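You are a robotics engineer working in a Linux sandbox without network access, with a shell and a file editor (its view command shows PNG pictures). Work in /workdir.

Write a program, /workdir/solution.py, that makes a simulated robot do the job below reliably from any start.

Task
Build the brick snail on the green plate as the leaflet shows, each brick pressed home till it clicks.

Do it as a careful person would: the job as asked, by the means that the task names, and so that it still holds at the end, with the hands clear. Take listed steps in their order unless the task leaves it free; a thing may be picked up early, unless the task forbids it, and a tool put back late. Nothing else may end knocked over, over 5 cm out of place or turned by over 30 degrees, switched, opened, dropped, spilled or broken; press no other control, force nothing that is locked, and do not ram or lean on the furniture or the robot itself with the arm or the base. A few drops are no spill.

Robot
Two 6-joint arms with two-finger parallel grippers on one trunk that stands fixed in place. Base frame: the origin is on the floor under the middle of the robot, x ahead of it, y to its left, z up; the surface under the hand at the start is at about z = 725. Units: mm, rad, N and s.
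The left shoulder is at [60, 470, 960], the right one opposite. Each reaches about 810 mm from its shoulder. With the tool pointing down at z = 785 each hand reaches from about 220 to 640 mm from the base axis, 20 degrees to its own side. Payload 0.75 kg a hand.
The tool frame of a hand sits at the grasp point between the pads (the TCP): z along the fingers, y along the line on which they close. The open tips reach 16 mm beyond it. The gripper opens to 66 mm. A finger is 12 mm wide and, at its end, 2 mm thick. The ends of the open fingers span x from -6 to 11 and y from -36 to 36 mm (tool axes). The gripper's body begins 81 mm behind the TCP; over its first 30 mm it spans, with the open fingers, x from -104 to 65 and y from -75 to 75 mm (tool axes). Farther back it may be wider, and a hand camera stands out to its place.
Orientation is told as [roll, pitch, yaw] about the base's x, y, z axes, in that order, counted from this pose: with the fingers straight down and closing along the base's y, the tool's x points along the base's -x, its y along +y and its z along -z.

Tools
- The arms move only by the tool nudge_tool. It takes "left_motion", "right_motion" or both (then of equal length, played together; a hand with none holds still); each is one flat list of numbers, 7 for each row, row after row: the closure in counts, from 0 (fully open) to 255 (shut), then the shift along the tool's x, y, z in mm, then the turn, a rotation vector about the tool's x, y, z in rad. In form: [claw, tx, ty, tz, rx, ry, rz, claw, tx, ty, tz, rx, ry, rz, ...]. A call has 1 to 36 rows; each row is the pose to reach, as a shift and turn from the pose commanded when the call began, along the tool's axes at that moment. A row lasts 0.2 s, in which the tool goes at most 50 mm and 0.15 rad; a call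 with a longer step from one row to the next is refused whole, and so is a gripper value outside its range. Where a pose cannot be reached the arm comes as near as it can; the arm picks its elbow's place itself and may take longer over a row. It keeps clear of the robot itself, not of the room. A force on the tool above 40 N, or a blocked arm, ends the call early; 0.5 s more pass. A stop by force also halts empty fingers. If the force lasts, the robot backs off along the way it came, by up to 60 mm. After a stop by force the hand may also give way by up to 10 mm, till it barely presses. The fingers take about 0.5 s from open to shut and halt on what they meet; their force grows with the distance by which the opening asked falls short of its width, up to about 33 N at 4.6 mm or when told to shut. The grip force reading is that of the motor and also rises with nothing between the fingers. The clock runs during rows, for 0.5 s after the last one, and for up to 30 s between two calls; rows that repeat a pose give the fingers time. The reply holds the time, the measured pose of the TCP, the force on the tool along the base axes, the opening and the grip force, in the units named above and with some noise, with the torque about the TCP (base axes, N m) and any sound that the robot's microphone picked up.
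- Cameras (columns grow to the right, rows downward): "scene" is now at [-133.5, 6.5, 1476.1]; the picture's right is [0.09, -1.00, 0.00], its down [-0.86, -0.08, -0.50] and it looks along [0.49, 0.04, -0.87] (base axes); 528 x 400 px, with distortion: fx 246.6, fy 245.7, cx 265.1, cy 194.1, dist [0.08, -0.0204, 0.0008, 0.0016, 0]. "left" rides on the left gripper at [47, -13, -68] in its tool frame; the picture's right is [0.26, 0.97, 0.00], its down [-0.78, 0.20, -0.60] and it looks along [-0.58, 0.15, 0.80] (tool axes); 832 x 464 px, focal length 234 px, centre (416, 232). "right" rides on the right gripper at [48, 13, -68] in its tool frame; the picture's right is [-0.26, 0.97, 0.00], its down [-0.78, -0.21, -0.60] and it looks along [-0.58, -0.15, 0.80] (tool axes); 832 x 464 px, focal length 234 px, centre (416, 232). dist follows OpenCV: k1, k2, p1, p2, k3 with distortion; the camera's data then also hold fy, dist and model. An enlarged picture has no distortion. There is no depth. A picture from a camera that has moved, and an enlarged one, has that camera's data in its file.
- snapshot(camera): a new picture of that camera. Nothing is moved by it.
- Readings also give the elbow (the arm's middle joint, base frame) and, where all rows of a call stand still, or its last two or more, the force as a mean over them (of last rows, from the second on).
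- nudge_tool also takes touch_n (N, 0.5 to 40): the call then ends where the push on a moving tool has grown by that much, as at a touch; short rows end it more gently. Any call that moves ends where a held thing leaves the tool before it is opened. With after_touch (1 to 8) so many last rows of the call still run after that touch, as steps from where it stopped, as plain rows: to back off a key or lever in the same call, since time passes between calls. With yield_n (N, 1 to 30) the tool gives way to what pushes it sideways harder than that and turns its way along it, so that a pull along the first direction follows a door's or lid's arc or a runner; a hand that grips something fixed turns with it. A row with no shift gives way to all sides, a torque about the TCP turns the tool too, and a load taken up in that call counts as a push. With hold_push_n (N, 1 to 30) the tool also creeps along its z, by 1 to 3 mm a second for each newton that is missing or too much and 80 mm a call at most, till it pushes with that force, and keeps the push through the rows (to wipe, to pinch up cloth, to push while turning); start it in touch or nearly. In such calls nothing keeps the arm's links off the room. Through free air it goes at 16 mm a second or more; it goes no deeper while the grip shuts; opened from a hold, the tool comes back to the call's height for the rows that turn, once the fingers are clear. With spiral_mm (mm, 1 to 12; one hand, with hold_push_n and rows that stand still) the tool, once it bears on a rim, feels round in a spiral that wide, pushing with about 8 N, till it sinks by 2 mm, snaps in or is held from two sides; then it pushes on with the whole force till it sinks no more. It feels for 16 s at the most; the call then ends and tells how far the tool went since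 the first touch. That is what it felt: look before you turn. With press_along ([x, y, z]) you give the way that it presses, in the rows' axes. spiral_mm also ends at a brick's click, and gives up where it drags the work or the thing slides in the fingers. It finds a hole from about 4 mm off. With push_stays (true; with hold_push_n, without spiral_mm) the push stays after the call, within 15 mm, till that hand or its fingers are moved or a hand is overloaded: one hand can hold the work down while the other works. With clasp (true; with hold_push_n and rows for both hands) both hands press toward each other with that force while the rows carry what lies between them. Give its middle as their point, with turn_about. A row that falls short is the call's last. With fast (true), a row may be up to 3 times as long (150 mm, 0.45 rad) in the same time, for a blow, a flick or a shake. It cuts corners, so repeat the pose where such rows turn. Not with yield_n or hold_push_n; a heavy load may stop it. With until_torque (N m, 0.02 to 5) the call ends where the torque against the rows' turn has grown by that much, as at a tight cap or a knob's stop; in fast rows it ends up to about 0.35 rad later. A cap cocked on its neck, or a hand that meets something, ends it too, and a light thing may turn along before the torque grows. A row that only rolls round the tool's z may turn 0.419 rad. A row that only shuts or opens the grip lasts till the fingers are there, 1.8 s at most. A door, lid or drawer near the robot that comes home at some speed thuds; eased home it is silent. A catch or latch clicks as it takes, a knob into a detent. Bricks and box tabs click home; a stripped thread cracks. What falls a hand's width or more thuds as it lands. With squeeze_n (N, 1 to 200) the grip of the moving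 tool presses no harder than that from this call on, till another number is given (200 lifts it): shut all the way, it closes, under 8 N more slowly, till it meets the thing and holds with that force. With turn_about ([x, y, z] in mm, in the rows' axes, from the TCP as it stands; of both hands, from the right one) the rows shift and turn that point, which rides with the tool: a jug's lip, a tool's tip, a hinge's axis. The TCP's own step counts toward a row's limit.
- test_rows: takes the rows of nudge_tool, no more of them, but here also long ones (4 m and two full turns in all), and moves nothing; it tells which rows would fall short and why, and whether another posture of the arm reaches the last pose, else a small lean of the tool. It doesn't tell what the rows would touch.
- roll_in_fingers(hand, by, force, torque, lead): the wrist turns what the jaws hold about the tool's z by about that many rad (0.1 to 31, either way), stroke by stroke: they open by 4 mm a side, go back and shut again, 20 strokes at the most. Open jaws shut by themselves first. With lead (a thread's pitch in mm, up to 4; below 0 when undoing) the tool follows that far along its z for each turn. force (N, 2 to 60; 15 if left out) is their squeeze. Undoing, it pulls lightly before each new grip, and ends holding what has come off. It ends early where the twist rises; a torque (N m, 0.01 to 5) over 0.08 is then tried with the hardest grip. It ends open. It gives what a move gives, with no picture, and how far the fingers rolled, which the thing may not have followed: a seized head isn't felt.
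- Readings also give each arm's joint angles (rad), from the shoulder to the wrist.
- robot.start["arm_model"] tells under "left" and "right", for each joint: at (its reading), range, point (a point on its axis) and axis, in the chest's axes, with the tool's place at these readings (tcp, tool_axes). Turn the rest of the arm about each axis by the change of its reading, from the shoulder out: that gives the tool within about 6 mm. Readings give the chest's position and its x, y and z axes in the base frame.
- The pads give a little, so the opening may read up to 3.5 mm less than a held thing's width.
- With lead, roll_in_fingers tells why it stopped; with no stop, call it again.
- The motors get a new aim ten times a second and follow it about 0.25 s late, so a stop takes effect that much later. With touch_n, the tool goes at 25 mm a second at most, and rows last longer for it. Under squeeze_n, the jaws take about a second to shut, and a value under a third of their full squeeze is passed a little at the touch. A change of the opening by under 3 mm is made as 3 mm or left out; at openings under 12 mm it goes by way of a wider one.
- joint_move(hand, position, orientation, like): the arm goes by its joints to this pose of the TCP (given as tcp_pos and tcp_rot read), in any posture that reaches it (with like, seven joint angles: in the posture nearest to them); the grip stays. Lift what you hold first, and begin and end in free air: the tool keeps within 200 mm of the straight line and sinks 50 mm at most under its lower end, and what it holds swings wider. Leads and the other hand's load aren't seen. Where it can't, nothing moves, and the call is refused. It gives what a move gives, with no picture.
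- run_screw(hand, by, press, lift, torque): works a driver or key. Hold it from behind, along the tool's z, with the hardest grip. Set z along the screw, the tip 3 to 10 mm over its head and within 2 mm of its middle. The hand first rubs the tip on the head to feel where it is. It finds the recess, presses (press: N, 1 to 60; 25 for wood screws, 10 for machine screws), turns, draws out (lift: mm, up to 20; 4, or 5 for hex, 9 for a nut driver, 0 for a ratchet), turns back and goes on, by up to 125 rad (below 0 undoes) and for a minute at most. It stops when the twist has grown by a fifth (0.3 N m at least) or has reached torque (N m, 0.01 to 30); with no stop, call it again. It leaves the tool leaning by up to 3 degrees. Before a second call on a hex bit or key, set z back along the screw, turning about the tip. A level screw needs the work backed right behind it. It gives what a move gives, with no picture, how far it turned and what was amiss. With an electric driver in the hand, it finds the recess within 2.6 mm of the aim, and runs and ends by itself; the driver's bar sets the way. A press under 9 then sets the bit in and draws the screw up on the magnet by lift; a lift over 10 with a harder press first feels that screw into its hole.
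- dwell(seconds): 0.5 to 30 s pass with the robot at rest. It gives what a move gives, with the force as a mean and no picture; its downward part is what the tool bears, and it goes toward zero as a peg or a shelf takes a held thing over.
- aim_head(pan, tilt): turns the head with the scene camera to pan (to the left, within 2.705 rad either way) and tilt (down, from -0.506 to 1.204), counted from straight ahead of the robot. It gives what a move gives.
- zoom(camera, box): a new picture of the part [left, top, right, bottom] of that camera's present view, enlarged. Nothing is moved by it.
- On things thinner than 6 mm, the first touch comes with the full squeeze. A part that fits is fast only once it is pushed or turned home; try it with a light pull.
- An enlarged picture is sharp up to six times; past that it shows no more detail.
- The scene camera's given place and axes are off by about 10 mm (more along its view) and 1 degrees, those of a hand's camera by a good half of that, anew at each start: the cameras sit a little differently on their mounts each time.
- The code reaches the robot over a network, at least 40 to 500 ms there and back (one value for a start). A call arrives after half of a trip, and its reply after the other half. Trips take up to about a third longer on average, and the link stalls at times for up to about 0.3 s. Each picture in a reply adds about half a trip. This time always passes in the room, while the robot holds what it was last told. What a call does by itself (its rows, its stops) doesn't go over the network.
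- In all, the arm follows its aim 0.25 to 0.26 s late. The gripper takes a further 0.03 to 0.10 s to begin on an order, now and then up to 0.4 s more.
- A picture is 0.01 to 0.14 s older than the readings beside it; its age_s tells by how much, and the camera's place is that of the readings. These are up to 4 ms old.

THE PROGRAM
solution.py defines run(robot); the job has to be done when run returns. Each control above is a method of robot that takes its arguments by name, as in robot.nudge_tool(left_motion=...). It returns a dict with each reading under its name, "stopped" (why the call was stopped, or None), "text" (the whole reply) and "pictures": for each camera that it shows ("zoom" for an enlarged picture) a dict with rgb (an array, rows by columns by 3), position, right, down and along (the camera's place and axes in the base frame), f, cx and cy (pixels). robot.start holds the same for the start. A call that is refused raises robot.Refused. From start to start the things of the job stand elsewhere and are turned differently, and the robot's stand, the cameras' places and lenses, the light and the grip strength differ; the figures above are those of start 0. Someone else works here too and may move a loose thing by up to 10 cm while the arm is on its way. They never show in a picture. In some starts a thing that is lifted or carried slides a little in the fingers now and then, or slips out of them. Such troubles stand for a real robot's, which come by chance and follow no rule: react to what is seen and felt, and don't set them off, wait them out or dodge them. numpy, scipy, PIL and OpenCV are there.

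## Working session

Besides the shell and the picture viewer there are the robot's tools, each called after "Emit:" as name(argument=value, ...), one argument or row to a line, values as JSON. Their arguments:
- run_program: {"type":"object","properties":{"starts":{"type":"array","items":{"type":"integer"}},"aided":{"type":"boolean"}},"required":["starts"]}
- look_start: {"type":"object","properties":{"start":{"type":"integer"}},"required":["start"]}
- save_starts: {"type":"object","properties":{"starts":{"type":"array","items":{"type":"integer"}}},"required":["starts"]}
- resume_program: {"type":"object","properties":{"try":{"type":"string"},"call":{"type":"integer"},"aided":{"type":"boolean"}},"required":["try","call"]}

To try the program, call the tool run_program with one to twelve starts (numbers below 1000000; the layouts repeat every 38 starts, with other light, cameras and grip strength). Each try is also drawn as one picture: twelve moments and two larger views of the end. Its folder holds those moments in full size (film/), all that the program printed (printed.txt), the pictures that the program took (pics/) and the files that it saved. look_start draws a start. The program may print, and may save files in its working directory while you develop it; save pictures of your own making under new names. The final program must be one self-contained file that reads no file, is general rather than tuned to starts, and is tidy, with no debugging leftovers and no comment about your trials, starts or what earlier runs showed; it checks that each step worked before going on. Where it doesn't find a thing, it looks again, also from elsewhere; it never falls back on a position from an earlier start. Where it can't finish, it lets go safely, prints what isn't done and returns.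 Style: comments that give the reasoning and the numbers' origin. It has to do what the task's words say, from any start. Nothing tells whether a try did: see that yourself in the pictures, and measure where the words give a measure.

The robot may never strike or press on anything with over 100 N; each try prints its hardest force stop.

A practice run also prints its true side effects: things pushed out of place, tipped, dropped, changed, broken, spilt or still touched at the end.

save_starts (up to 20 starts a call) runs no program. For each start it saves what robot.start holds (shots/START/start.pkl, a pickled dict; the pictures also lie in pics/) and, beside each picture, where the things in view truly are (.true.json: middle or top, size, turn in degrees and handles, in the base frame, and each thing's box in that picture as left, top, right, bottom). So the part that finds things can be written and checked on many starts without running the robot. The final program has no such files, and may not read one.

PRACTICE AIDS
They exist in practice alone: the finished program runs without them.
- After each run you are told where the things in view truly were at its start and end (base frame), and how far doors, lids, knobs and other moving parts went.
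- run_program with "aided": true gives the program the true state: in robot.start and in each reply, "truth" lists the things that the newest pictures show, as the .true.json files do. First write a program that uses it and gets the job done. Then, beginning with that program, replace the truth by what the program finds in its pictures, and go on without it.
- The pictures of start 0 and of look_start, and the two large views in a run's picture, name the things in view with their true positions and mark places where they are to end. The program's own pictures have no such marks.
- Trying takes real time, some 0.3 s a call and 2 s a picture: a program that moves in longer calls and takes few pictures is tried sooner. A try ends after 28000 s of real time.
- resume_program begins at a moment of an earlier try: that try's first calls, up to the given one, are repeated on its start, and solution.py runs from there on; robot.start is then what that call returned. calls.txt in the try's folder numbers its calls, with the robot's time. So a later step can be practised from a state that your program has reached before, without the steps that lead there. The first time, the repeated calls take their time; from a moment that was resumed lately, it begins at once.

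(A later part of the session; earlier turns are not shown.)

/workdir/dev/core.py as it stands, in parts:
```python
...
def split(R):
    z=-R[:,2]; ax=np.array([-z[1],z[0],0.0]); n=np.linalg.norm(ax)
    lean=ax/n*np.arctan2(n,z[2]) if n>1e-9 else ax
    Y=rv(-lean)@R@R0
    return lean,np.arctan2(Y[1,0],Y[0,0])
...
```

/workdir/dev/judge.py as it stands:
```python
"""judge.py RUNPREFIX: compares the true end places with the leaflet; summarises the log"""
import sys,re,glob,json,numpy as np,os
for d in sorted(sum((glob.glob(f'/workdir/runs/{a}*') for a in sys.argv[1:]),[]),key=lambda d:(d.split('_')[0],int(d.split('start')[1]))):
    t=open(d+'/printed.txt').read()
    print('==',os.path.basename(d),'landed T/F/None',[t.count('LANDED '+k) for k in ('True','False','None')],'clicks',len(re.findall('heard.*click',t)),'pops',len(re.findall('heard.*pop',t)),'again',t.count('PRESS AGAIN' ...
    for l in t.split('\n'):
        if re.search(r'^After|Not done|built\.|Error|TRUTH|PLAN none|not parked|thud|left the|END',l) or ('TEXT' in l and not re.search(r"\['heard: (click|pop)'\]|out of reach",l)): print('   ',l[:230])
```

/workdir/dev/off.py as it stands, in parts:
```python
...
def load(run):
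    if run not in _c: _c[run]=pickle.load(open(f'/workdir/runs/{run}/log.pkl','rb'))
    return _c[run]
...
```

```bash
cd /workdir; python dev/judge.py 014
```

```text
== 014_start1 landed T/F/None [10, 8, 0] clicks 10 pops 0 again 0 relays 0 missed 0
    The snail is built.
    [545 808s] END real 1588 ALL TEN RIGHT
== 014_start2 landed T/F/None [11, 6, 0] clicks 10 pops 0 again 0 relays 4 missed 0
    The snail is built.
    [618 877s] END real 1657 ALL TEN RIGHT
== 014_start6 landed T/F/None [10, 3, 0] clicks 10 pops 0 again 0 relays 6 missed 0
    The snail is built.
    [601 810s] END real 1577 ALL TEN RIGHT
== 014_start7 landed T/F/None [10, 0, 0] clicks 10 pops 0 again 0 relays 6 missed 0
    The snail is built.
    [541 770s] END real 1491 ALL TEN RIGHT
== 014_start9 landed T/F/None [9, 11, 0] clicks 10 pops 0 again 0 relays 4 missed 0
    The snail is built.
    [661 755s] END real 1554 ALL TEN RIGHT
== 014_start10 landed T/F/None [12, 6, 0] clicks 10 pops 1 again 20 relays 2 missed 0
    [719 811s] TEXT ['stopped in row 2 (left hand): the force on the tool passed its limit at 41 N (the readings are from after the stop); the commanded pose is now the measured one']
    After 10 bricks: a brick hasn't clicked
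    [720 812s] TRUTH at trouble [('yellow two-by-four bri', [321.0, 54.0, 743.0]), ('yellow two-by-four bri', [384.0, 65.0, 743.0]), ('red two-by-four brick', [368.0, 63.0, 762.0])] [('left', array([373.,  64., 836.]), 0.0), ('right',
    [814 931s] TEXT ['stopped in row 2 (left hand): the force on the tool passed its limit at 45 N (the readings are from after the stop); the commanded pose is now the measured one']
    [816 933s] TEXT ['stopped in row 2 (left hand): the force on the tool passed its limit at 44 N (the readings are from after the stop); the commanded pose is now the measured one']
    After 10 bricks: a brick hasn't clicked
    [817 934s] TRUTH at trouble [('yellow two-by-four bri', [324.0, 47.0, 743.0]), ('yellow two-by-four bri', [387.0, 57.0, 743.0]), ('red two-by-four brick', [371.0, 55.0, 762.0])] [('left', array([376.,  59., 837.]), 0.0), ('right',
    After 10 bricks: a brick hasn't clicked
    [900 1040s] TRUTH at trouble [('yellow two-by-four bri', [324.0, 46.0, 743.0]), ('yellow two-by-four bri', [388.0, 56.0, 743.0]), ('red two-by-four brick', [372.0, 53.0, 762.0])] [('left', array([374.,  58., 829.]), 0.0), ('right'
    [987 1148s] TEXT ['stopped in row 2 (left hand): the force on the tool passed its limit at 40 N (the readings are from after the stop); the commanded pose is now the measured one']
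    After 10 bricks: a brick hasn't clicked
    [988 1149s] TRUTH at trouble [('yellow two-by-four bri', [327.0, 42.0, 743.0]), ('yellow two-by-four bri', [390.0, 51.0, 743.0]), ('red two-by-four brick', [375.0, 49.0, 762.0])] [('left', array([380.,  50., 839.]), 0.0), ('right'
    After 10 bricks: a brick hasn't clicked
    Not done: a brick is not pressed home
    [1072 1261s] END real 2546 ALL TEN RIGHT
== 014_start11 landed T/F/None [10, 5, 0] clicks 10 pops 0 again 0 relays 0 missed 0
    The snail is built.
    [491 674s] END real 1373 ALL TEN RIGHT
== 014_start13 landed T/F/None [7, 2, 0] clicks 7 pops 0 again 0 relays 0 missed 0
    After 7 bricks: the fingers closed to 23.4 mm
    [356 379s] TRUTH at trouble [('yellow two-by-four bri', [404.0, -50.0, 743.0]), ('yellow two-by-four bri', [361.0, -2.0, 743.0]), ('red two-by-four brick', [393.0, -38.0, 762.0])] [('left', array([ 297.,  469., 1001.]), 66.0), ('r
    After 7 bricks: the fingers closed to 23.4 mm
    [378 411s] TRUTH at trouble [('yellow two-by-four bri', [404.0, -50.0, 743.0]), ('yellow two-by-four bri', [361.0, -2.0, 743.0]), ('red two-by-four brick', [393.0, -38.0, 762.0])] [('left', array([ 297.,  469., 1002.]), 66.0), ('r
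    After 7 bricks: the fingers closed to 24.2 mm
    [399 446s] TRUTH at trouble [('yellow two-by-four bri', [404.0, -50.0, 743.0]), ('yellow two-by-four bri', [361.0, -2.0, 743.0]), ('red two-by-four brick', [393.0, -38.0, 762.0])] [('left', array([ 297.,  469., 1002.]), 66.0), ('r
    After 7 bricks: the fingers closed to 24.2 mm
    [421 476s] TRUTH at trouble [('yellow two-by-four bri', [404.0, -50.0, 743.0]), ('yellow two-by-four bri', [361.0, -2.0, 743.0]), ('red two-by-four brick', [393.0, -38.0, 762.0])] [('left', array([ 297.,  469., 1002.]), 66.0), ('r
    After 7 bricks: the fingers closed to 23.7 mm
    Not done: yellow square, black round, black round
    The right hand is not parked: the brick has left the fingers
    [443 511s] END real 1025 WRONG [('yellow two-by-two', 48, 0), ('black', 56, -8), ('black', 56, 8)]
```

```bash
cd /workdir; grep -v '^$' runs/014_start13/printed.txt | tail -60 | cut -c1-260
```

```text
[335 354s]   LANDED True
[336 356s] TEXT ['heard: click']
[336 356s]      push 20 [ 0.25 -0.12 -0.42 -0.41 -0.09  0.08] 19.4 30.4
[337 357s]      push 7 [ 0.26 -0.26 -0.42 -0.41 -0.09  0.08] 9.0 30.4
[338 358s]      push 3 [ 0.12 -0.27 -0.42 -0.41 -0.09  0.08] 4.1 30.4
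[342 361s]   inspect 0.73 0.67 [ 0.17 -0.01  0.33 -0.55  0.11 -0.01]
[342 361s] BUILT 7 home 7
[344 366s] PLAN square yellow right cost 2.7 at [ 251. -302.  728.] lean [ 0. -0.] yaw 77 spot None real 772
[346 370s]   spy 0.86 [ 8.1 10.9  1.9  0.   0.  -0.9]
[349 372s]   spy 0.89 [ 0.3 -0.2  0.2  0.   0.   0. ]
[352 376s] TEXT ["right hand out of reach, approached as far as the arm can: row 4 (row 4: the arm would meet the robot's body; short by 6.0 mm and 0.0 rad)"]
[353 377s] TEXT ["right hand out of reach, approached as far as the arm can: row 1 (row 1: the arm would meet the robot's body; short by 3.0 mm and 0.0 rad)"]
[354 377s] TEXT ["right hand out of reach, approached as far as the arm can: row 1 (row 1: the arm would meet the robot's body; short by 3.0 mm and 0.0 rad)"]
[355 378s] TEXT ["right hand out of reach, approached as far as the arm can: row 1 (row 1: the arm would meet the robot's body; short by 3.0 mm and 0.0 rad)"]
After 7 bricks: the fingers closed to 23.4 mm
[356 379s] TRUTH at trouble [('yellow two-by-four bri', [404.0, -50.0, 743.0]), ('yellow two-by-four bri', [361.0, -2.0, 743.0]), ('red two-by-four brick', [393.0, -38.0, 762.0])] [('left', array([ 297.,  469., 1001.]), 66.0), ('right', array([ 243., -291.,  7
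[365 387s] SURVEY [388.6 -24.9 725.    0.    0.  133. ] [('sqy', 252, -300, 727, 0.69), ('rob', 348, 228, 727, 0.7), ('rob', 267, 208, 727, 0.72)]
[366 387s] PLAN square yellow right cost 2.0 at [ 252. -300.  727.] lean [ 0. -0.] yaw 76 spot None real 827
[368 401s]   spy 0.86 [ 6.8 10.8  2.3  0.   0.  -0.3]
[371 404s]   spy 0.88 [ 0.1 -0.2  0.2  0.   0.   0. ]
[374 407s] TEXT ["right hand out of reach, approached as far as the arm can: row 3 (row 3: the arm would meet the robot's body; short by 3.0 mm and 0.0 rad)"]
[375 408s] TEXT ["right hand out of reach, approached as far as the arm can: row 2 (row 2: the arm would meet the robot's body; short by 7.0 mm and 0.0 rad)"]
[376 409s] TEXT ["right hand out of reach, approached as far as the arm can: row 1 (row 1: the arm would meet the robot's body; short by 3.0 mm and 0.0 rad)"]
[377 410s] TEXT ["right hand out of reach, approached as far as the arm can: row 1 (row 1: the arm would meet the robot's body; short by 3.0 mm and 0.0 rad)"]
After 7 bricks: the fingers closed to 23.4 mm
[378 411s] TRUTH at trouble [('yellow two-by-four bri', [404.0, -50.0, 743.0]), ('yellow two-by-four bri', [361.0, -2.0, 743.0]), ('red two-by-four brick', [393.0, -38.0, 762.0])] [('left', array([ 297.,  469., 1002.]), 66.0), ('right', array([ 243., -292.,  7
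[387 418s] SURVEY [388.7 -25.  725.    0.    0.  132.9] [('sqy', 252, -301, 727, 0.7), ('rob', 348, 228, 727, 0.7), ('rob', 267, 208, 727, 0.71)]
[388 418s] PLAN square yellow right cost 2.1 at [ 252. -301.  727.] lean [ 0. -0.] yaw 76 spot None real 891
[390 437s]   spy 0.85 [ 6.8 10.9  1.8  0.   0.  -0.2]
[393 439s]   spy 0.88 [ 0.1 -0.3  0.4  0.   0.   0. ]
[395 442s] TEXT ["right hand out of reach, approached as far as the arm can: row 5 (row 5: the arm would meet the robot's body; short by 6.0 mm and 0.0 rad)"]
[396 443s] TEXT ["right hand out of reach, approached as far as the arm can: row 1 (row 1: the arm would meet the robot's body; short by 4.0 mm and 0.0 rad)"]
[397 444s] TEXT ["right hand out of reach, approached as far as the arm can: row 1 (row 1: the arm would meet the robot's body; short by 4.0 mm and 0.0 rad)"]
[398 444s] TEXT ["right hand out of reach, approached as far as the arm can: row 1 (row 1: the arm would meet the robot's body; short by 3.0 mm and 0.0 rad)"]
After 7 bricks: the fingers closed to 24.2 mm
[399 446s] TRUTH at trouble [('yellow two-by-four bri', [404.0, -50.0, 743.0]), ('yellow two-by-four bri', [361.0, -2.0, 743.0]), ('red two-by-four brick', [393.0, -38.0, 762.0])] [('left', array([ 297.,  469., 1002.]), 66.0), ('right', array([ 245., -291.,  7
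[408 453s] SURVEY [388.7 -25.  725.    0.    0.  132.9] [('sqy', 253, -302, 727, 0.71), ('rob', 348, 228, 727, 0.7), ('rob', 267, 208, 727, 0.65)]
[409 453s] PLAN square yellow right cost 2.1 at [ 253. -302.  727.] lean [ 0. -0.] yaw 75 spot None real 945
[411 466s]   spy 0.87 [ 6.6 10.9  2.2  0.   0.  -0.4]
[414 469s]   spy 0.88 [-0.1 -0.4  0.5  0.   0.  -0. ]
[417 472s] TEXT ["right hand out of reach, approached as far as the arm can: row 4 (row 4: the arm would meet the robot's body; short by 6.0 mm and 0.0 rad)"]
[418 473s] TEXT ["right hand out of reach, approached as far as the arm can: row 1 (row 1: the arm would meet the robot's body; short by 3.0 mm and 0.0 rad)"]
[419 474s] TEXT ["right hand out of reach, approached as far as the arm can: row 1 (row 1: the arm would meet the robot's body; short by 3.0 mm and 0.0 rad)"]
[420 475s] TEXT ["right hand out of reach, approached as far as the arm can: row 1 (row 1: the arm would meet the robot's body; short by 4.0 mm and 0.0 rad)"]
After 7 bricks: the fingers closed to 24.2 mm
[421 476s] TRUTH at trouble [('yellow two-by-four bri', [404.0, -50.0, 743.0]), ('yellow two-by-four bri', [361.0, -2.0, 743.0]), ('red two-by-four brick', [393.0, -38.0, 762.0])] [('left', array([ 297.,  469., 1002.]), 66.0), ('right', array([ 244., -294.,  7
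[430 484s] SURVEY [388.6 -24.9 725.    0.    0.  132.9] [('sqy', 253, -302, 728, 0.71), ('rob', 348, 228, 727, 0.71), ('rob', 267, 208, 727, 0.71)]
[431 484s] PLAN square yellow right cost 2.0 at [ 253. -302.  728.] lean [ 0. -0.] yaw 75 spot None real 1001
[433 498s]   spy 0.87 [ 6.4 10.6  1.7  0.   0.  -0.2]
[436 501s]   spy 0.87 [ 0.1 -0.6  0.5  0.   0.   0. ]
[438 504s] TEXT ["right hand out of reach, approached as far as the arm can: row 5 (row 5: the arm would meet the robot's body; short by 5.0 mm and 0.0 rad)"]
[439 504s] TEXT ["right hand out of reach, approached as far as the arm can: row 1 (row 1: the arm would meet the robot's body; short by 3.0 mm and 0.0 rad)"]
[440 505s] TEXT ["right hand out of reach, approached as far as the arm can: row 1 (row 1: the arm would meet the robot's body; short by 3.0 mm and 0.0 rad)"]
[441 506s] TEXT ["right hand out of reach, approached as far as the arm can: row 2 (row 2: the arm would meet the robot's body; short by 6.0 mm and 0.0 rad)"]
After 7 bricks: the fingers closed to 23.7 mm
Not done: yellow square, black round, black round
The right hand is not parked: the brick has left the fingers
[443 511s] END real 1025 WRONG [('yellow two-by-two', 48, 0), ('black', 56, -8), ('black', 56, 8)]
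. . . 
WRONG [('yellow two-by-two', 48, 0), ('black', 56, -8), ('black', 56, 8)]
```

```bash
cd /workdir; grep -v '^$' runs/014_start10/printed.txt | grep -n 'pop' ; grep -v '^$' runs/014_start10/printed.txt | awk '/BUILT 7/{p=1} p' | cut -c1-200 | head -150
```

```text
343:[616 692s] TEXT ['heard: pop']
[410 476s] BUILT 7 home 7
[412 483s] PLAN square yellow right cost 6.3 at [ 318. -303.  726.] lean [-3. 11.] yaw 17 spot None real 975
[415 487s]   spy 0.55 [ -3.3 -12.4   1.    0.    0.    0.9]
[418 490s]   spy 0.87 [-0.6  0.3  1.1  0.   0.  -0.9]
[426 498s]   feel 0.83 square [ 0.8 -0.1  1.   0.1 -0.1 -0. ]
[426 498s]   fetched True 30.6 0.87 [ 0.8 -0.1  1.   0.1 -0.1 -0. ]
[429 505s]   sight 0.71 0.91 REL [-51.41  -2.09  48.53   1.26  -0.01   0.08] F -0.7 plate [ 356.7   56.7  723.8    0.1    0.3 -170. ] H [-2.6  0.  24.5]
[429 505s]   slant [0.43 0.12]
[432 510s]   sight 0.76 0.63 REL [ 6.49  1.67 24.27 -0.37  0.75  0.25] F 1.8 plate [ 356.9   57.1  723.9    0.1   -0.  -170.1] H [-2.6  0.  24.6]
[435 513s]   sight 0.78 0.65 REL [ 6.72  2.7  23.3   0.01  0.64  0.09] F 1.3 plate [ 356.5   56.9  724.     0.1   -0.1 -170.1] H [-2.6  0.  24.6]
[437 514s]   sight 0.77 0.67 REL [ 3.88  2.18 16.12 -0.1   0.64 -0.02] F 1.4 plate [ 356.7   56.7  723.7    0.1   -0.1 -170.1] H [-2.6  0.  24.6]
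[439 516s]   sight 0.79 0.64 REL [ 1.76 -0.09 10.23 -0.24  0.31  0.12] F 0.9 plate [ 356.7   56.8  723.8    0.    -0.1 -170.1] H [-2.6 -0.  24.6]
[441 517s]   sight 0.81 0.59 REL [ 0.55 -0.2   7.61 -0.11 -0.21  0.14] F 0.0 plate [ 356.6   56.7  723.9    0.7   -0.  -170.1] H [-2.6 -0.  24.6]
[443 518s]   sight 0.79 0.63 REL [ 0.41 -0.12  5.9  -0.12  0.28  0.09] F 1.6 plate [ 356.5   56.7  723.9   -0.    -0.  -170.1] H [-2.6 -0.  24.6]
[445 521s]      push 7 [-0.87 -1.79  4.   -0.43  0.35  0.03] 11.6 30.6
[446 521s]   sight 0.76 0.69 REL [-0.45 -2.5   4.22  0.07  0.72  0.15] F 11.6 plate [ 357.1   57.1  723.6   -0.3    1.1 -170.1] H [-2.6 -0.1 24.6]
[446 521s]   LANDED False
[449 524s]   sight 0.75 0.63 REL [-1.31  0.76 14.36  0.08  0.64  0.09] F -4.4 plate [ 356.9   57.1  723.7    0.    -0.1 -170.1] H [-2.6 -0.  24.6]
[449 524s]   CAUGHT False
[449 524s]   slant [0.43 0.12]
[452 526s]   sight 0.77 0.70 REL [ 8.22  4.47 19.05  0.06  0.32 -0.08] F 1.0 plate [ 357.1   57.4  723.9   -0.    -0.  -170.1] H [-2.6  0.  24.5]
[454 528s]   sight 0.79 0.66 REL [ 3.03  0.04 17.15  0.04  0.41  0.05] F -0.1 plate [ 357.    57.1  724.     0.    -0.  -170.1] H [-2.6 -0.1 24.6]
[456 529s]   sight 0.75 0.64 REL [ 2.46  1.4  11.37  0.27  0.26 -0.02] F 1.9 plate [ 356.8   57.2  724.    -0.    -0.  -170.1] H [-2.6  0.  24.6]
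[458 530s]   sight 0.79 0.69 REL [ 0.95 -0.8   6.42  1.    0.3   0.  ] F 0.5 plate [ 356.9   57.1  723.8   -0.2    1.  -170.1] H [-2.6 -0.1 24.6]
[460 532s]   sight 0.79 0.67 REL [-0.82 -0.95  6.44  0.91  0.46  0.02] F 1.9 plate [ 356.9   57.1  723.7   -0.2    1.2 -170.1] H [-2.6 -0.  24.6]
[460 532s]   LANDED False
[463 535s]   sight 0.73 0.66 REL [-2.44 -0.34 19.01  1.18  0.77 -0.01] F -2.8 plate [ 357.    57.2  723.6   -0.2    1.5 -170.2] H [-2.6 -0.  24.6]
[463 535s]   CAUGHT False
[463 535s]   slant [ 0.22 -0.39]
[466 538s]   sight 0.81 0.71 REL [ 2.82 -6.05 25.79 -0.58  0.21 -0.22] F 3.0 plate [ 356.9   57.2  723.7    0.     0.2 -170. ] H [-2.6 -0.  24.6]
[468 539s]   sight 0.78 0.71 REL [ 2.35 -3.4  12.43 -0.26  0.27 -0.12] F 2.4 plate [ 356.9   57.2  723.9   -0.1    0.7 -170.1] H [-2.6 -0.1 24.6]
[470 540s]   sight 0.77 0.63 REL [ 0.36 -1.78 10.39 -0.84  0.24 -0.27] F 2.3 plate [ 356.9   57.1  723.9   -0.    -0.  -170.1] H [-2.6 -0.1 24.6]
[472 542s]   sight 0.75 0.65 REL [ 1.96  0.82  5.16 -0.56  0.07 -0.15] F 2.1 plate [ 357.1   56.8  724.    -0.    -0.  -170.1] H [-2.6 -0.  24.6]
[474 543s]   sight 0.75 0.60 REL [ 0.93  1.32  4.54 -0.5  -0.65 -0.17] F 1.2 plate [ 356.9   57.1  724.     1.     0.1 -170.2] H [-2.6  0.  24.6]
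[474 543s]   LANDED False
[476 545s]   sight 0.76 0.64 REL [-0.79 -0.22 16.18 -0.81  0.32 -0.43] F -3.7 plate [ 356.9   57.1  723.9    0.1    0.  -170.1] H [-2.6 -0.  24.6]
[476 545s]   CAUGHT False
[476 545s]   slant [0.43 0.12]
[479 548s]   sight 0.75 0.68 REL [ 8.22  3.44 25.13 -0.03  0.55 -0.32] F 1.6 plate [ 356.8   57.1  723.8   -0.    -0.  -170.1] H [-2.6  0.  24.6]
[481 550s]   sight 0.78 0.67 REL [ 4.44  2.46 13.52  0.18 -0.01 -0.24] F 1.8 plate [ 356.9   57.   724.1   -0.     0.  -170.1] H [-2.6  0.  24.6]
[483 551s]   sight 0.75 0.70 REL [ 1.4  -1.36 10.66  0.7   0.26 -0.08] F 1.3 plate [ 357.    57.1  723.7   -0.3    1.2 -170.1] H [-2.6 -0.  24.6]
[485 552s]   sight 0.78 0.68 REL [-0.21 -2.09  9.66  0.37  0.38 -0.08] F 2.4 plate [ 357.    57.2  723.8   -0.2    1.1 -170.1] H [-2.6 -0.1 24.6]
[487 554s]   sight 0.76 0.65 REL [ 0.44  0.3   4.37 -0.37  0.36  0.03] F 1.8 plate [ 357.    57.1  724.    -0.     0.  -170.1] H [-2.6 -0.  24.6]
[489 556s]      push 7 [ 0.51  0.92  2.76 -0.37  0.28 -0.09] 6.3 30.6
[490 556s]   sight 0.76 0.65 REL [ 0.08  0.07  2.9  -0.54  0.46 -0.03] F 6.3 plate [ 356.9   56.9  723.8    0.    -0.  -170. ] H [-2.6 -0.  24.6]
[490 556s]   LANDED True
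[491 558s] TEXT ['heard: click']
[491 558s]      push 20 [ 0.92  1.52 -0.29 -0.01  0.02 -0.11] 17.9 30.6
[492 559s]      push 6 [ 1.2   1.79 -0.19  0.21 -0.11 -0.28] 12.9 30.6
[493 560s]      push 3 [ 0.95  1.98 -0.2   0.1  -0.1  -0.02] 3.6 30.6
[497 563s]   inspect 0.70 0.66 [ 0.01  0.03  0.3  -0.56 -0.32 -0.03]
[497 563s] BUILT 8 home 8
[499 573s] PLAN round black left cost 0.0 at [499. 311. 727.] lean [ 0. -0.] yaw -0 spot None real 1179
[501 576s]   spy 0.75 [-2.2  5.3 -0.1  0.   0.   0. ]
[504 579s]   spy 0.80 [-0.1 -0.3  1.6  0.   0.   0. ]
[512 587s]   feel 0.85 round [ 0.1 -0.5  0.2 -0.1  0.1 -0. ]
[512 587s]   fetched True 14.4 0.85 [ 0.1 -0.5  0.2 -0.1  0.1 -0. ]
[514 591s]   sight 0.56 0.81 REL [ 3.63  0.12 41.26 -0.17  0.25  0.  ] F 0.3 plate [ 360.9   62.7  725.7   -0.1    0.9 -170. ] H [ 0.4 -0.1 24.8]
[514 591s]   slant [-0.43  0.12]
[517 596s]   sight 0.77 0.82 REL [-13.5    3.12  26.4   -0.15   0.33   0.  ] F 2.0 plate [ 360.9   62.6  725.5    0.     0.8 -170. ] H [ 0.4 -0.  24.8]
[519 598s]   sight 0.77 0.81 REL [-3.65  0.89 14.72 -0.03  0.3  -0.  ] F 3.0 plate [ 361.    62.4  725.6    0.1    0.9 -170. ] H [ 0.4 -0.  24.8]
[521 600s]   sight 0.79 0.80 REL [-2.57  0.27 10.91 -0.07  0.24 -0.  ] F 2.5 plate [ 360.8   62.6  725.5    0.1    0.9 -170. ] H [ 0.4 -0.  24.8]
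[523 601s]   sight 0.79 0.80 REL [-1.01  0.76  6.76  0.01  0.21 -0.  ] F 2.4 plate [ 360.9   62.4  725.6    0.1    0.9 -170. ] H [ 0.4 -0.  24.8]
[525 602s]   sight 0.75 0.81 REL [-0.84  0.53  5.37  0.02  0.22 -0.  ] F 2.4 plate [ 360.7   62.4  725.3    0.1    0.9 -170. ] H [ 0.4 -0.  24.8]
[527 604s]   sight 0.76 0.80 REL [-0.42 -0.66  4.11 -0.1   0.15 -0.  ] F 10.7 plate [ 361.    62.3  725.5    0.1    0.8 -170. ] H [ 0.4 -0.  24.8]
[529 605s]   sight 0.76 0.80 REL [-0.4  -0.63  4.08 -0.1   0.17 -0.  ] F 9.9 plate [ 361.    62.3  725.5    0.1    0.8 -170. ] H [ 0.4 -0.  24.8]
[531 608s]      push 19 [ 0.06 -0.52  4.08  0.12  0.12 -0.  ] 14.3 14.4
[532 608s]   sight 0.77 0.80 REL [-0.44 -0.59  4.06 -0.04  0.18 -0.  ] F 14.3 plate [ 361.1   62.3  725.5    0.1    0.9 -170. ] H [ 0.4  0.  24.8]
[532 608s]   LANDED True
[533 609s]      push 13 [ 0.19 -0.58  4.1   0.14  0.08 -0.  ] 12.4 14.4
[534 610s]      push 17 [ 0.02 -0.5   4.01  0.25  0.08 -0.  ] 21.0 14.4
[535 611s]      push 22 [-0.01 -0.51  4.06  0.37  0.19 -0.  ] 20.1 14.4
[536 612s]      push 7 [ 0.14 -0.47  4.02  0.37  0.08 -0.  ] 5.7 14.4
[538 614s]   sight 0.76 0.81 REL [ 1.08 -0.54 12.18 -0.23  0.08 -0.  ] F -4.8 plate [ 360.7   62.4  725.4   -0.     0.8 -170. ] H [ 0.4 -0.  24.8]
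[538 614s]   CAUGHT False
[538 614s]   slant [-0.43  0.12]
[541 617s]   sight 0.78 0.82 REL [-12.91   3.25  26.63   0.06   0.35  -0.  ] F 3.1 plate [ 361.    62.4  725.5    0.     0.9 -170. ] H [ 0.4 -0.  24.8]
[543 619s]   sight 0.74 0.81 REL [-3.97  0.29 15.21  0.11  0.29 -0.  ] F 2.4 plate [ 360.9   62.4  725.5    0.1    0.9 -170. ] H [ 0.4 -0.  24.8]
[545 620s]   sight 0.72 0.80 REL [-2.34  0.95 10.01  0.13  0.26 -0.  ] F 1.6 plate [ 360.9   62.4  725.7    0.     0.9 -170. ] H [ 0.4 -0.  24.8]
[547 622s]   sight 0.75 0.80 REL [-1.39  0.37  7.42  0.14  0.21 -0.  ] F 2.8 plate [ 360.8   62.4  725.5    0.1    0.9 -170. ] H [ 0.4  0.  24.8]
[549 623s]   sight 0.75 0.80 REL [-0.46 -0.13  4.98  0.15  0.19 -0.  ] F 3.0 plate [ 360.9   62.4  725.6    0.1    0.8 -170. ] H [ 0.4 -0.  24.8]
[551 625s] TEXT ['heard: click']
[551 625s]      push 7 [ 0.88 -0.72 -0.25  0.09 -0.04 -0.  ] 5.2 14.4
[552 625s]   sight 0.74 0.80 REL [ 0.01  0.1  -0.21 -0.1   0.05 -0.  ] F 5.2 plate [ 360.2   63.3  725.5    0.1    0.9 -170.4] H [ 0.4 -0.  24.8]
[552 625s]   LANDED True
[556 630s]   inspect 0.75 0.79 [ 0.03 -0.04  0.28 -0.17  0.05  0.  ]
[556 630s] BUILT 9 home 9
[556 630s] PLAN round black left cost 0.0 at [353. 273. 727.] lean [ 0. -0.] yaw 0 spot None real 1320
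[558 634s]   spy 0.73 [-0.7  6.3 -0.1  0.   0.   0. ]
[561 637s]   spy 0.82 [-0.  -0.8  2.2  0.   0.   0. ]
[569 645s]   feel 0.82 round [ 0.1  1.3  1.4 -0.2  0.1 -0. ]
[569 645s]   fetched True 14.4 0.82 [ 0.1  1.3  1.4 -0.2  0.1 -0. ]
[571 648s]   sight 0.61 0.83 REL [ -2.74 -13.65  41.6   -0.35   0.23   0.  ] F -0.1 plate [ 359.5   63.4  725.7   -0.2    0.8 -170.3] H [-1.4 -0.1 23.6]
[571 648s]   slant [0.32 0.32]
[574 654s]   sight 0.73 0.81 REL [ 2.67  6.55 24.97 -0.07  0.21  0.  ] F 1.5 plate [ 359.3   63.6  725.7   -0.1    0.8 -170.3] H [-1.4 -0.1 23.6]
[576 656s]   sight 0.76 0.81 REL [ 2.32  4.7  17.1   0.16  0.2  -0.  ] F 2.8 plate [ 359.6   63.5  725.6   -0.     0.8 -170.3] H [-1.4 -0.1 23.6]
[578 658s]   sight 0.70 0.80 REL [ 0.88  1.76 10.86  0.16  0.16 -0.  ] F 2.4 plate [ 359.4   63.3  725.5   -0.     0.8 -170.3] H [-1.4 -0.1 23.6]
[580 659s]   sight 0.69 0.80 REL [ 1.02  1.35  6.82  0.16  0.15 -0.  ] F 2.9 plate [ 359.5   63.4  725.4   -0.     0.8 -170.3] H [-1.4 -0.1 23.6]
[582 660s]   sight 0.63 0.79 REL [-0.5  -0.11  4.23  0.08  0.08  0.  ] F 3.0 plate [ 359.4   63.8  725.5   -0.     0.8 -170.6] H [-1.4 -0.1 23.6]
[584 663s]      push 14 [-0.33  0.33  4.08  0.46  0.01  0.  ] 14.8 14.4
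[585 663s]   sight 0.61 0.79 REL [-0.67 -0.06  3.96  0.25  0.1   0.  ] F 14.8 plate [ 359.6   63.9  725.5   -0.     0.9 -170.6] H [-1.4 -0.1 23.6]
[585 663s]   LANDED True
[586 664s]      push 13 [-0.24  0.43  4.14  0.68  0.11  0.  ] 16.2 14.4
[587 665s]      push 17 [-0.24  0.43  4.04  0.68  0.11  0.  ] 14.7 14.4
[588 666s]      push 22 [-0.24  0.43  4.14  0.68  0.11  0.  ] 16.2 14.4
[589 668s]      push 5 [-0.11  0.37  4.1   0.68 -0.    0.  ] 9.8 14.4
[590 669s]      push 3 [ 0.01  0.45  4.1   0.68 -0.    0.  ] 5.7 14.4
[592 670s]   sight 0.71 0.79 REL [-1.23  1.22 12.11  0.36  0.08  0.  ] F -5.0 plate [ 358.7   64.4  725.5   -0.2    0.7 -170.8] H [-1.4 -0.  23.6]
[592 670s]   CAUGHT False
[592 670s]   slant [0.32 0.32]
[595 673s]   sight 0.73 0.80 REL [ 1.39  9.12 25.94 -0.01  0.26  0.  ] F 2.0 plate [ 359.2   64.2  725.7   -0.     0.8 -170.8] H [-1.4 -0.  23.6]
[597 675s]   sight 0.72 0.81 REL [ 3.8   1.28 12.54 -0.41  0.12  0.  ] F 1.9 plate [ 359.3   64.2  725.5   -0.     0.7 -170.8] H [-1.4 -0.1 23.6]
[599 676s]   sight 0.69 0.80 REL [ 0.9   0.66 12.06 -0.28  0.15  0.  ] F 1.1 plate [ 359.2   64.1  725.6   -0.     0.8 -170.8] H [-1.4 -0.1 23.6]
[601 678s]   sight 0.71 0.80 REL [ 0.62  1.46  8.58 -0.19  0.17  0.  ] F 2.2 plate [ 359.    64.2  725.4   -0.     0.8 -170.8] H [-1.4 -0.  23.6]
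[603 679s]   sight 0.63 0.79 REL [-0.1   0.78  5.76 -0.1   0.21  0.  ] F 2.6 plate [ 359.2   64.2  725.5   -0.     0.8 -170.8] H [-1.4 -0.1 23.6]
[605 681s]   sight 0.63 0.79 REL [-0.07  0.68  4.27 -0.08  0.22  0.  ] F 2.6 plate [ 359.1   64.1  725.5   -0.     0.8 -170.8] H [-1.4 -0.1 23.6]
[607 682s]   sight 0.66 0.79 REL [-0.03  0.57  3.96 -0.07  0.21  0.  ] F 2.6 plate [ 359.2   64.1  725.4   -0.     0.8 -170.8] H [-1.4 -0.  23.6]
[609 684s]      push 9 [ 0.47  0.06 -0.    0.47  0.24  0.  ] 5.6 14.4
[610 684s]   sight 0.66 0.80 REL [ 0.03  0.39 -0.16  0.13  0.26  0.  ] F 5.6 plate [ 358.6   64.5  725.5   -0.     0.8 -170.9] H [-1.5 -0.1 23.6]
[610 684s]   LANDED True
[611 686s]      push 13 [-0.07  0.04 -0.17  0.24  0.23  0.  ] 12.3 14.4
[612 687s]      push 17 [-0.17  0.05 -0.17  0.24  0.23  0.  ] 16.5 14.4
[613 688s]      push 22 [-0.13  0.11 -0.76  0.36  0.22  0.  ] 25.0 14.4
[614 690s]      push 10 [ 0.17 -0.12 -1.32  0.25  0.1   0.  ] 9.8 14.4
[615 691s]      push 3 [ 0.44 -0.53 -1.37  0.2  -0.01  0.  ] 5.2 14.4
[616 692s] TEXT ['heard: pop']
[618 692s]   feel 0.72 round [-0.4  1.4 -0.9  0.2 -0.2  0. ]
[618 692s]   sight 0.72 0.82 REL [-0.56  1.48 -1.9  -0.28  2.47 -0.  ] F -5.3 plate [ 354.5   66.6  729.    -4.1    0.4 -170.9] H [-2.7  0.3 24.5]
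[620 696s] TEXT ['heard: click']
[621 697s]   CAUGHT True
[622 698s]      push 13 [-0.84  2.75 -2.05 -0.11  2.53 -0.  ] 12.7 14.4
[623 699s]      push 17 [-1.14  3.28 -2.21  0.06  2.54 -0.  ] 16.1 14.4
[624 700s]      push 22 [-1.17  3.33 -2.36  0.06  2.65 -0.  ] 22.7 14.4
[625 701s]      push 27 [-1.73  3.18 -2.65  0.    2.65 -0.  ] 23.6 14.4
[626 702s]      push 31 [-1.83  3.27 -3.1   0.11  2.7  -0.  ] 26.6 14.4
[627 703s]      push 10 [-1.19  3.16 -3.32  0.01  2.53 -0.  ] 16.0 14.4
[628 704s]      push 5 [-1.29  3.63 -3.3   0.11  2.54 -0.  ] 8.6 14.4
[629 705s]      push 3 [-1.27  3.74 -3.3   0.11  2.54 -0.  ] 4.3 14.4
[633 709s]   inspect 0.73 0.77 [ 0.12 -0.    0.28 -0.14  0.49  0.  ]
[633 709s] BUILT 10 home 9
[633 709s] PRESS AGAIN Step(kind='round', colour='black', x=56, y=8, layer=3, turn=0)
[637 716s]   inspect 0.69 0.77 [ 0.18 -0.01  0.57  0.06  0.5   0.  ]
[646 725s]      push 13 [305.34  45.   828.4 ] 11.9 0.0
[647 726s]      push 17 [305.44  44.96 828.44] 13.3 0.0
[648 727s]      push 22 [305.74  45.14 828.26] 20.0 0.0
[649 728s]      push 27 [305.85  45.25 828.26] 29.9 0.0
[650 729s]      push 31 [305.96  45.27 828.34] 31.9 0.0
[651 730s]      push 13 [305.65  45.14 828.36] 14.9 0.0
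[652 732s]      push 4 [305.65  45.06 828.34] 6.7 0.0
[653 733s]      push 3 [305.97  44.13 828.3 ] 2.9 0.0
```

```bash
cd /workdir; python - <<'E'
import pickle
L=pickle.load(open('runs/014_start10/log.pkl','rb'))
for e in L:
    if 'r' in e and 604<=e['n']<=622:
        t=[l for l in e['r']['text'].split('\n') if not l.startswith(('left_','right_','chest','head pan'))]
        print(e['n'],e['control'],t,[k for k in e['r'] if 'hear' in k or 'sound' in k], e['r'].get('left_tcp_pos'),e['r'].get('left_wrist_force'))
        if e['r'].get('truth'): print('    ',[(t['name'][:12],t.get('centre')) for t in e['r']['truth'] if 'black' in t['name']])
E
sed -n 600,625p runs/014_start10/calls.txt | cut -c1-220
```

```text
604 nudge_tool ['clock: 680.6', "left joints allow a turn about the tool's z of: [2.618, -3.316]"] [] [299.0, 57.0, 820.7] [1.5, -2.8, 2.6]
     [('black round ', [294.0, 62.0, 801.0]), ('black round ', [296.0, 46.0, 805.0])]
605 zoom ['2.16 times; it has an f, cx and cy of its own'] [] None None
     [('black round ', [294.0, 62.0, 801.0]), ('black round ', [296.0, 46.0, 805.0])]
606 nudge_tool ['clock: 682.0', "left joints allow a turn about the tool's z of: [2.618, -3.316]"] [] [298.9, 57.1, 820.4] [0.5, -2.5, 2.6]
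     [('black round ', [294.0, 62.0, 801.0]), ('black round ', [296.0, 46.0, 805.0])]
607 zoom ['2.16 times; it has an f, cx and cy of its own'] [] None None
     [('black round ', [294.0, 62.0, 801.0]), ('black round ', [296.0, 46.0, 805.0])]
608 nudge_tool ['clock: 683.5', "left joints allow a turn about the tool's z of: [2.618, -3.316]"] [] [298.9, 57.3, 819.4] [0.0, -1.8, 4.2]
     [('black round ', [294.0, 62.0, 801.0]), ('black round ', [296.0, 46.0, 804.0])]
609 nudge_tool ['clock: 684.5', "left joints allow a turn about the tool's z of: [2.618, -3.316]"] [] [298.8, 58.0, 816.1] [-0.9, -0.6, 5.6]
     [('black round ', [293.0, 62.0, 801.0]), ('black round ', [296.0, 46.0, 801.0])]
610 zoom ['2.10 times; it has an f, cx and cy of its own'] [] None None
     [('black round ', [293.0, 62.0, 801.0]), ('black round ', [296.0, 46.0, 801.0])]
611 nudge_tool ['clock: 686.1', "left joints allow a turn about the tool's z of: [2.618, -3.316]"] [] [298.6, 58.5, 816.0] [-0.5, -0.7, 12.3]
     [('black round ', [293.0, 62.0, 801.0]), ('black round ', [296.0, 47.0, 801.0])]
612 nudge_tool ['clock: 687.2', "left joints allow a turn about the tool's z of: [2.618, -3.316]"] [] [298.7, 58.5, 816.0] [0.4, -0.6, 16.5]
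     [('black round ', [293.0, 62.0, 801.0]), ('black round ', [296.0, 47.0, 801.0])]
613 nudge_tool ['clock: 688.5', "left joints allow a turn about the tool's z of: [2.618, -3.316]"] [] [298.7, 58.5, 815.4] [1.3, -2.5, 25.0]
     [('black round ', [293.0, 62.0, 801.0]), ('black round ', [296.0, 47.0, 801.0])]
614 nudge_tool ['clock: 689.5', "left joints allow a turn about the tool's z of: [2.618, -3.316]"] [] [298.4, 58.6, 814.9] [2.4, -6.1, 9.8]
     [('black round ', [293.0, 63.0, 801.0]), ('black round ', [296.0, 47.0, 801.0])]
615 nudge_tool ['clock: 690.6', "left joints allow a turn about the tool's z of: [2.618, -3.316]"] [] [298.1, 58.9, 814.9] [0.2, -0.2, 5.2]
     [('black round ', [293.0, 63.0, 801.0]), ('black round ', [295.0, 47.0, 801.0])]
616 nudge_tool ['clock: 691.9', "left joints allow a turn about the tool's z of: [2.618, -3.316]", 'heard: pop'] ['heard'] [297.3, 60.3, 821.4] [0.4, -2.0, -5.3]
     [('black round ', [293.0, 65.0, 807.0]), ('black round ', [295.0, 49.0, 807.0])]
617 zoom ['2.21 times; it has an f, cx and cy of its own'] [] None None
     [('black round ', [293.0, 65.0, 807.0]), ('black round ', [295.0, 49.0, 807.0])]
618 zoom ['4.11 times; it has an f, cx and cy of its own'] [] None None
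     [('black round ', [293.0, 65.0, 807.0]), ('black round ', [295.0, 49.0, 807.0])]
619 nudge_tool ['clock: 694.8', "left joints allow a turn about the tool's z of: [2.618, -3.316]"] [] [298.4, 60.2, 815.4] [-1.1, 1.1, 3.2]
     [('black round ', [293.0, 65.0, 801.0]), ('black round ', [296.0, 49.0, 801.0])]
620 nudge_tool ['clock: 695.7', "left joints allow a turn about the tool's z of: [2.618, -3.316]", 'heard: click'] ['heard'] [298.8, 59.6, 815.0] [-2.5, 3.9, 6.2]
     [('black round ', [293.0, 64.0, 801.0]), ('black round ', [296.0, 48.0, 801.0])]
621 nudge_tool ['clock: 696.6', "left joints allow a turn about the tool's z of: [2.618, -3.316]"] [] [299.1, 59.1, 814.9] [-4.2, 7.6, 9.3]
     [('black round ', [294.0, 63.0, 801.0]), ('black round ', [296.0, 47.0, 801.0])]
622 nudge_tool ['clock: 697.7', "left joints allow a turn about the tool's z of: [2.618, -3.316]"] [] [299.6, 58.0, 814.7] [-3.8, 4.7, 12.7]
     [('black round ', [294.0, 62.0, 801.0]), ('black round ', [297.0, 46.0, 801.0])]
600 677.9 s nudge_tool
601 678.1 s zoom
602 679.3 s nudge_tool
603 679.4 s zoom
604 680.6 s nudge_tool
605 680.8 s zoom
606 682.0 s nudge_tool
607 682.2 s zoom
608 683.5 s nudge_tool
609 684.5 s nudge_tool
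610 684.7 s zoom
611 686.1 s nudge_tool
612 687.2 s nudge_tool
613 688.5 s nudge_tool
614 689.5 s nudge_tool
615 690.6 s nudge_tool
616 691.9 s nudge_tool
617 692.0 s zoom
618 692.3 s zoom
619 694.8 s nudge_tool
620 695.7 s nudge_tool
621 696.6 s nudge_tool
622 697.7 s nudge_tool
623 699.0 s nudge_tool
624 700.0 s nudge_tool
625 701.1 s nudge_tool
```

```bash
cd /workdir; python - <<'E'
import pickle,glob,collections
c=collections.Counter()
for d in sorted(glob.glob('runs/01[2-4]*')):
    try: L=pickle.load(open(d+'/log.pkl','rb'))
    except Exception as e: continue
    for e in L:
        if 'r' in e and 'heard' in e['r']: c[(e['control'],str(e['r']['heard']))]+=1
print(c)
E
cat dev/t24.py | head -30; grep -h "feel" runs/014_*/printed.txt | awk '{print}' | python -c "
import sys,re,numpy as np
for l in sys.stdin:
    v=np.array(re.findall(r'\[([^\]]*)\]',l)[-1].split(),float)
    if abs(v[2])>2.2 or np.hypot(v[0],v[1])>3 or abs(v[3:]).max()>1.5: print(l.strip())
"
```

```text
Counter({('nudge_tool', 'click'): 171, ('nudge_tool', 'pop'): 4, ('nudge_tool', 'pop, pop'): 1})
from off import *
import sys,glob,os
for d in sorted(sum((glob.glob(f'/workdir/runs/{a}*') for a in sys.argv[1:]),[])):
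    run=os.path.basename(d)
    if not os.path.exists(d+'/log.pkl'): continue
    prev=None; k=0; out=[]
    for e in load(run):
        if e['control']!='look': continue
        if e['load'] is None: prev=None; k=0; continue
        k+=1
        if prev is not None and k>2:
            x=f6(inv(prev)@e['load'][2])
            if np.linalg.norm(x[:3])>1.8 or np.abs(x[3:5]).max()>3.5: out.append((e['n'],e['load'][0],k,x.round(1).tolist()))
        prev=e['load'][2]
    print(run,out)
    import off; off._c.clear()
[238 362s]   feel 0.81 slope [2.3 0.1 2.8 0.2 0.  0.1]
[100 149s]   feel 0.87 long [-0.   0.  -4.8  0.1  0.7 -0. ]
[184 259s]   feel 0.88 long [-0.   0.1 -6.1  0.1  0.1 -0.3]
[262 350s]   feel 0.76 slope [ 0.1  0.1 -3.3  0.1 -1.2  0. ]
[519 698s]   feel 0.75 round [ 0.   0.9  3.4  0.2 -0.  -0. ]
[554 744s]   feel 0.71 round [ 1.3  0.   2.8  0.1  0.6 -0. ]
[441 616s]   feel 0.68 round [ 1.6  0.   2.3  0.1  0.7 -0. ]
[496 700s]   feel 0.75 round [ 0.   0.   3.8  0.2  0.5 -0. ]
[97 130s]   feel 0.78 long [-0.7  0.3 -0.1  1.8  0.3  0.1]
[152 190s]   feel 0.85 long [-0.   0.1 -4.2  0.3  0.   0.4]
[189 230s]   feel 0.79 slope [ 1.7 -0.2 -0.3 -1.1  0.5  2.7]
```

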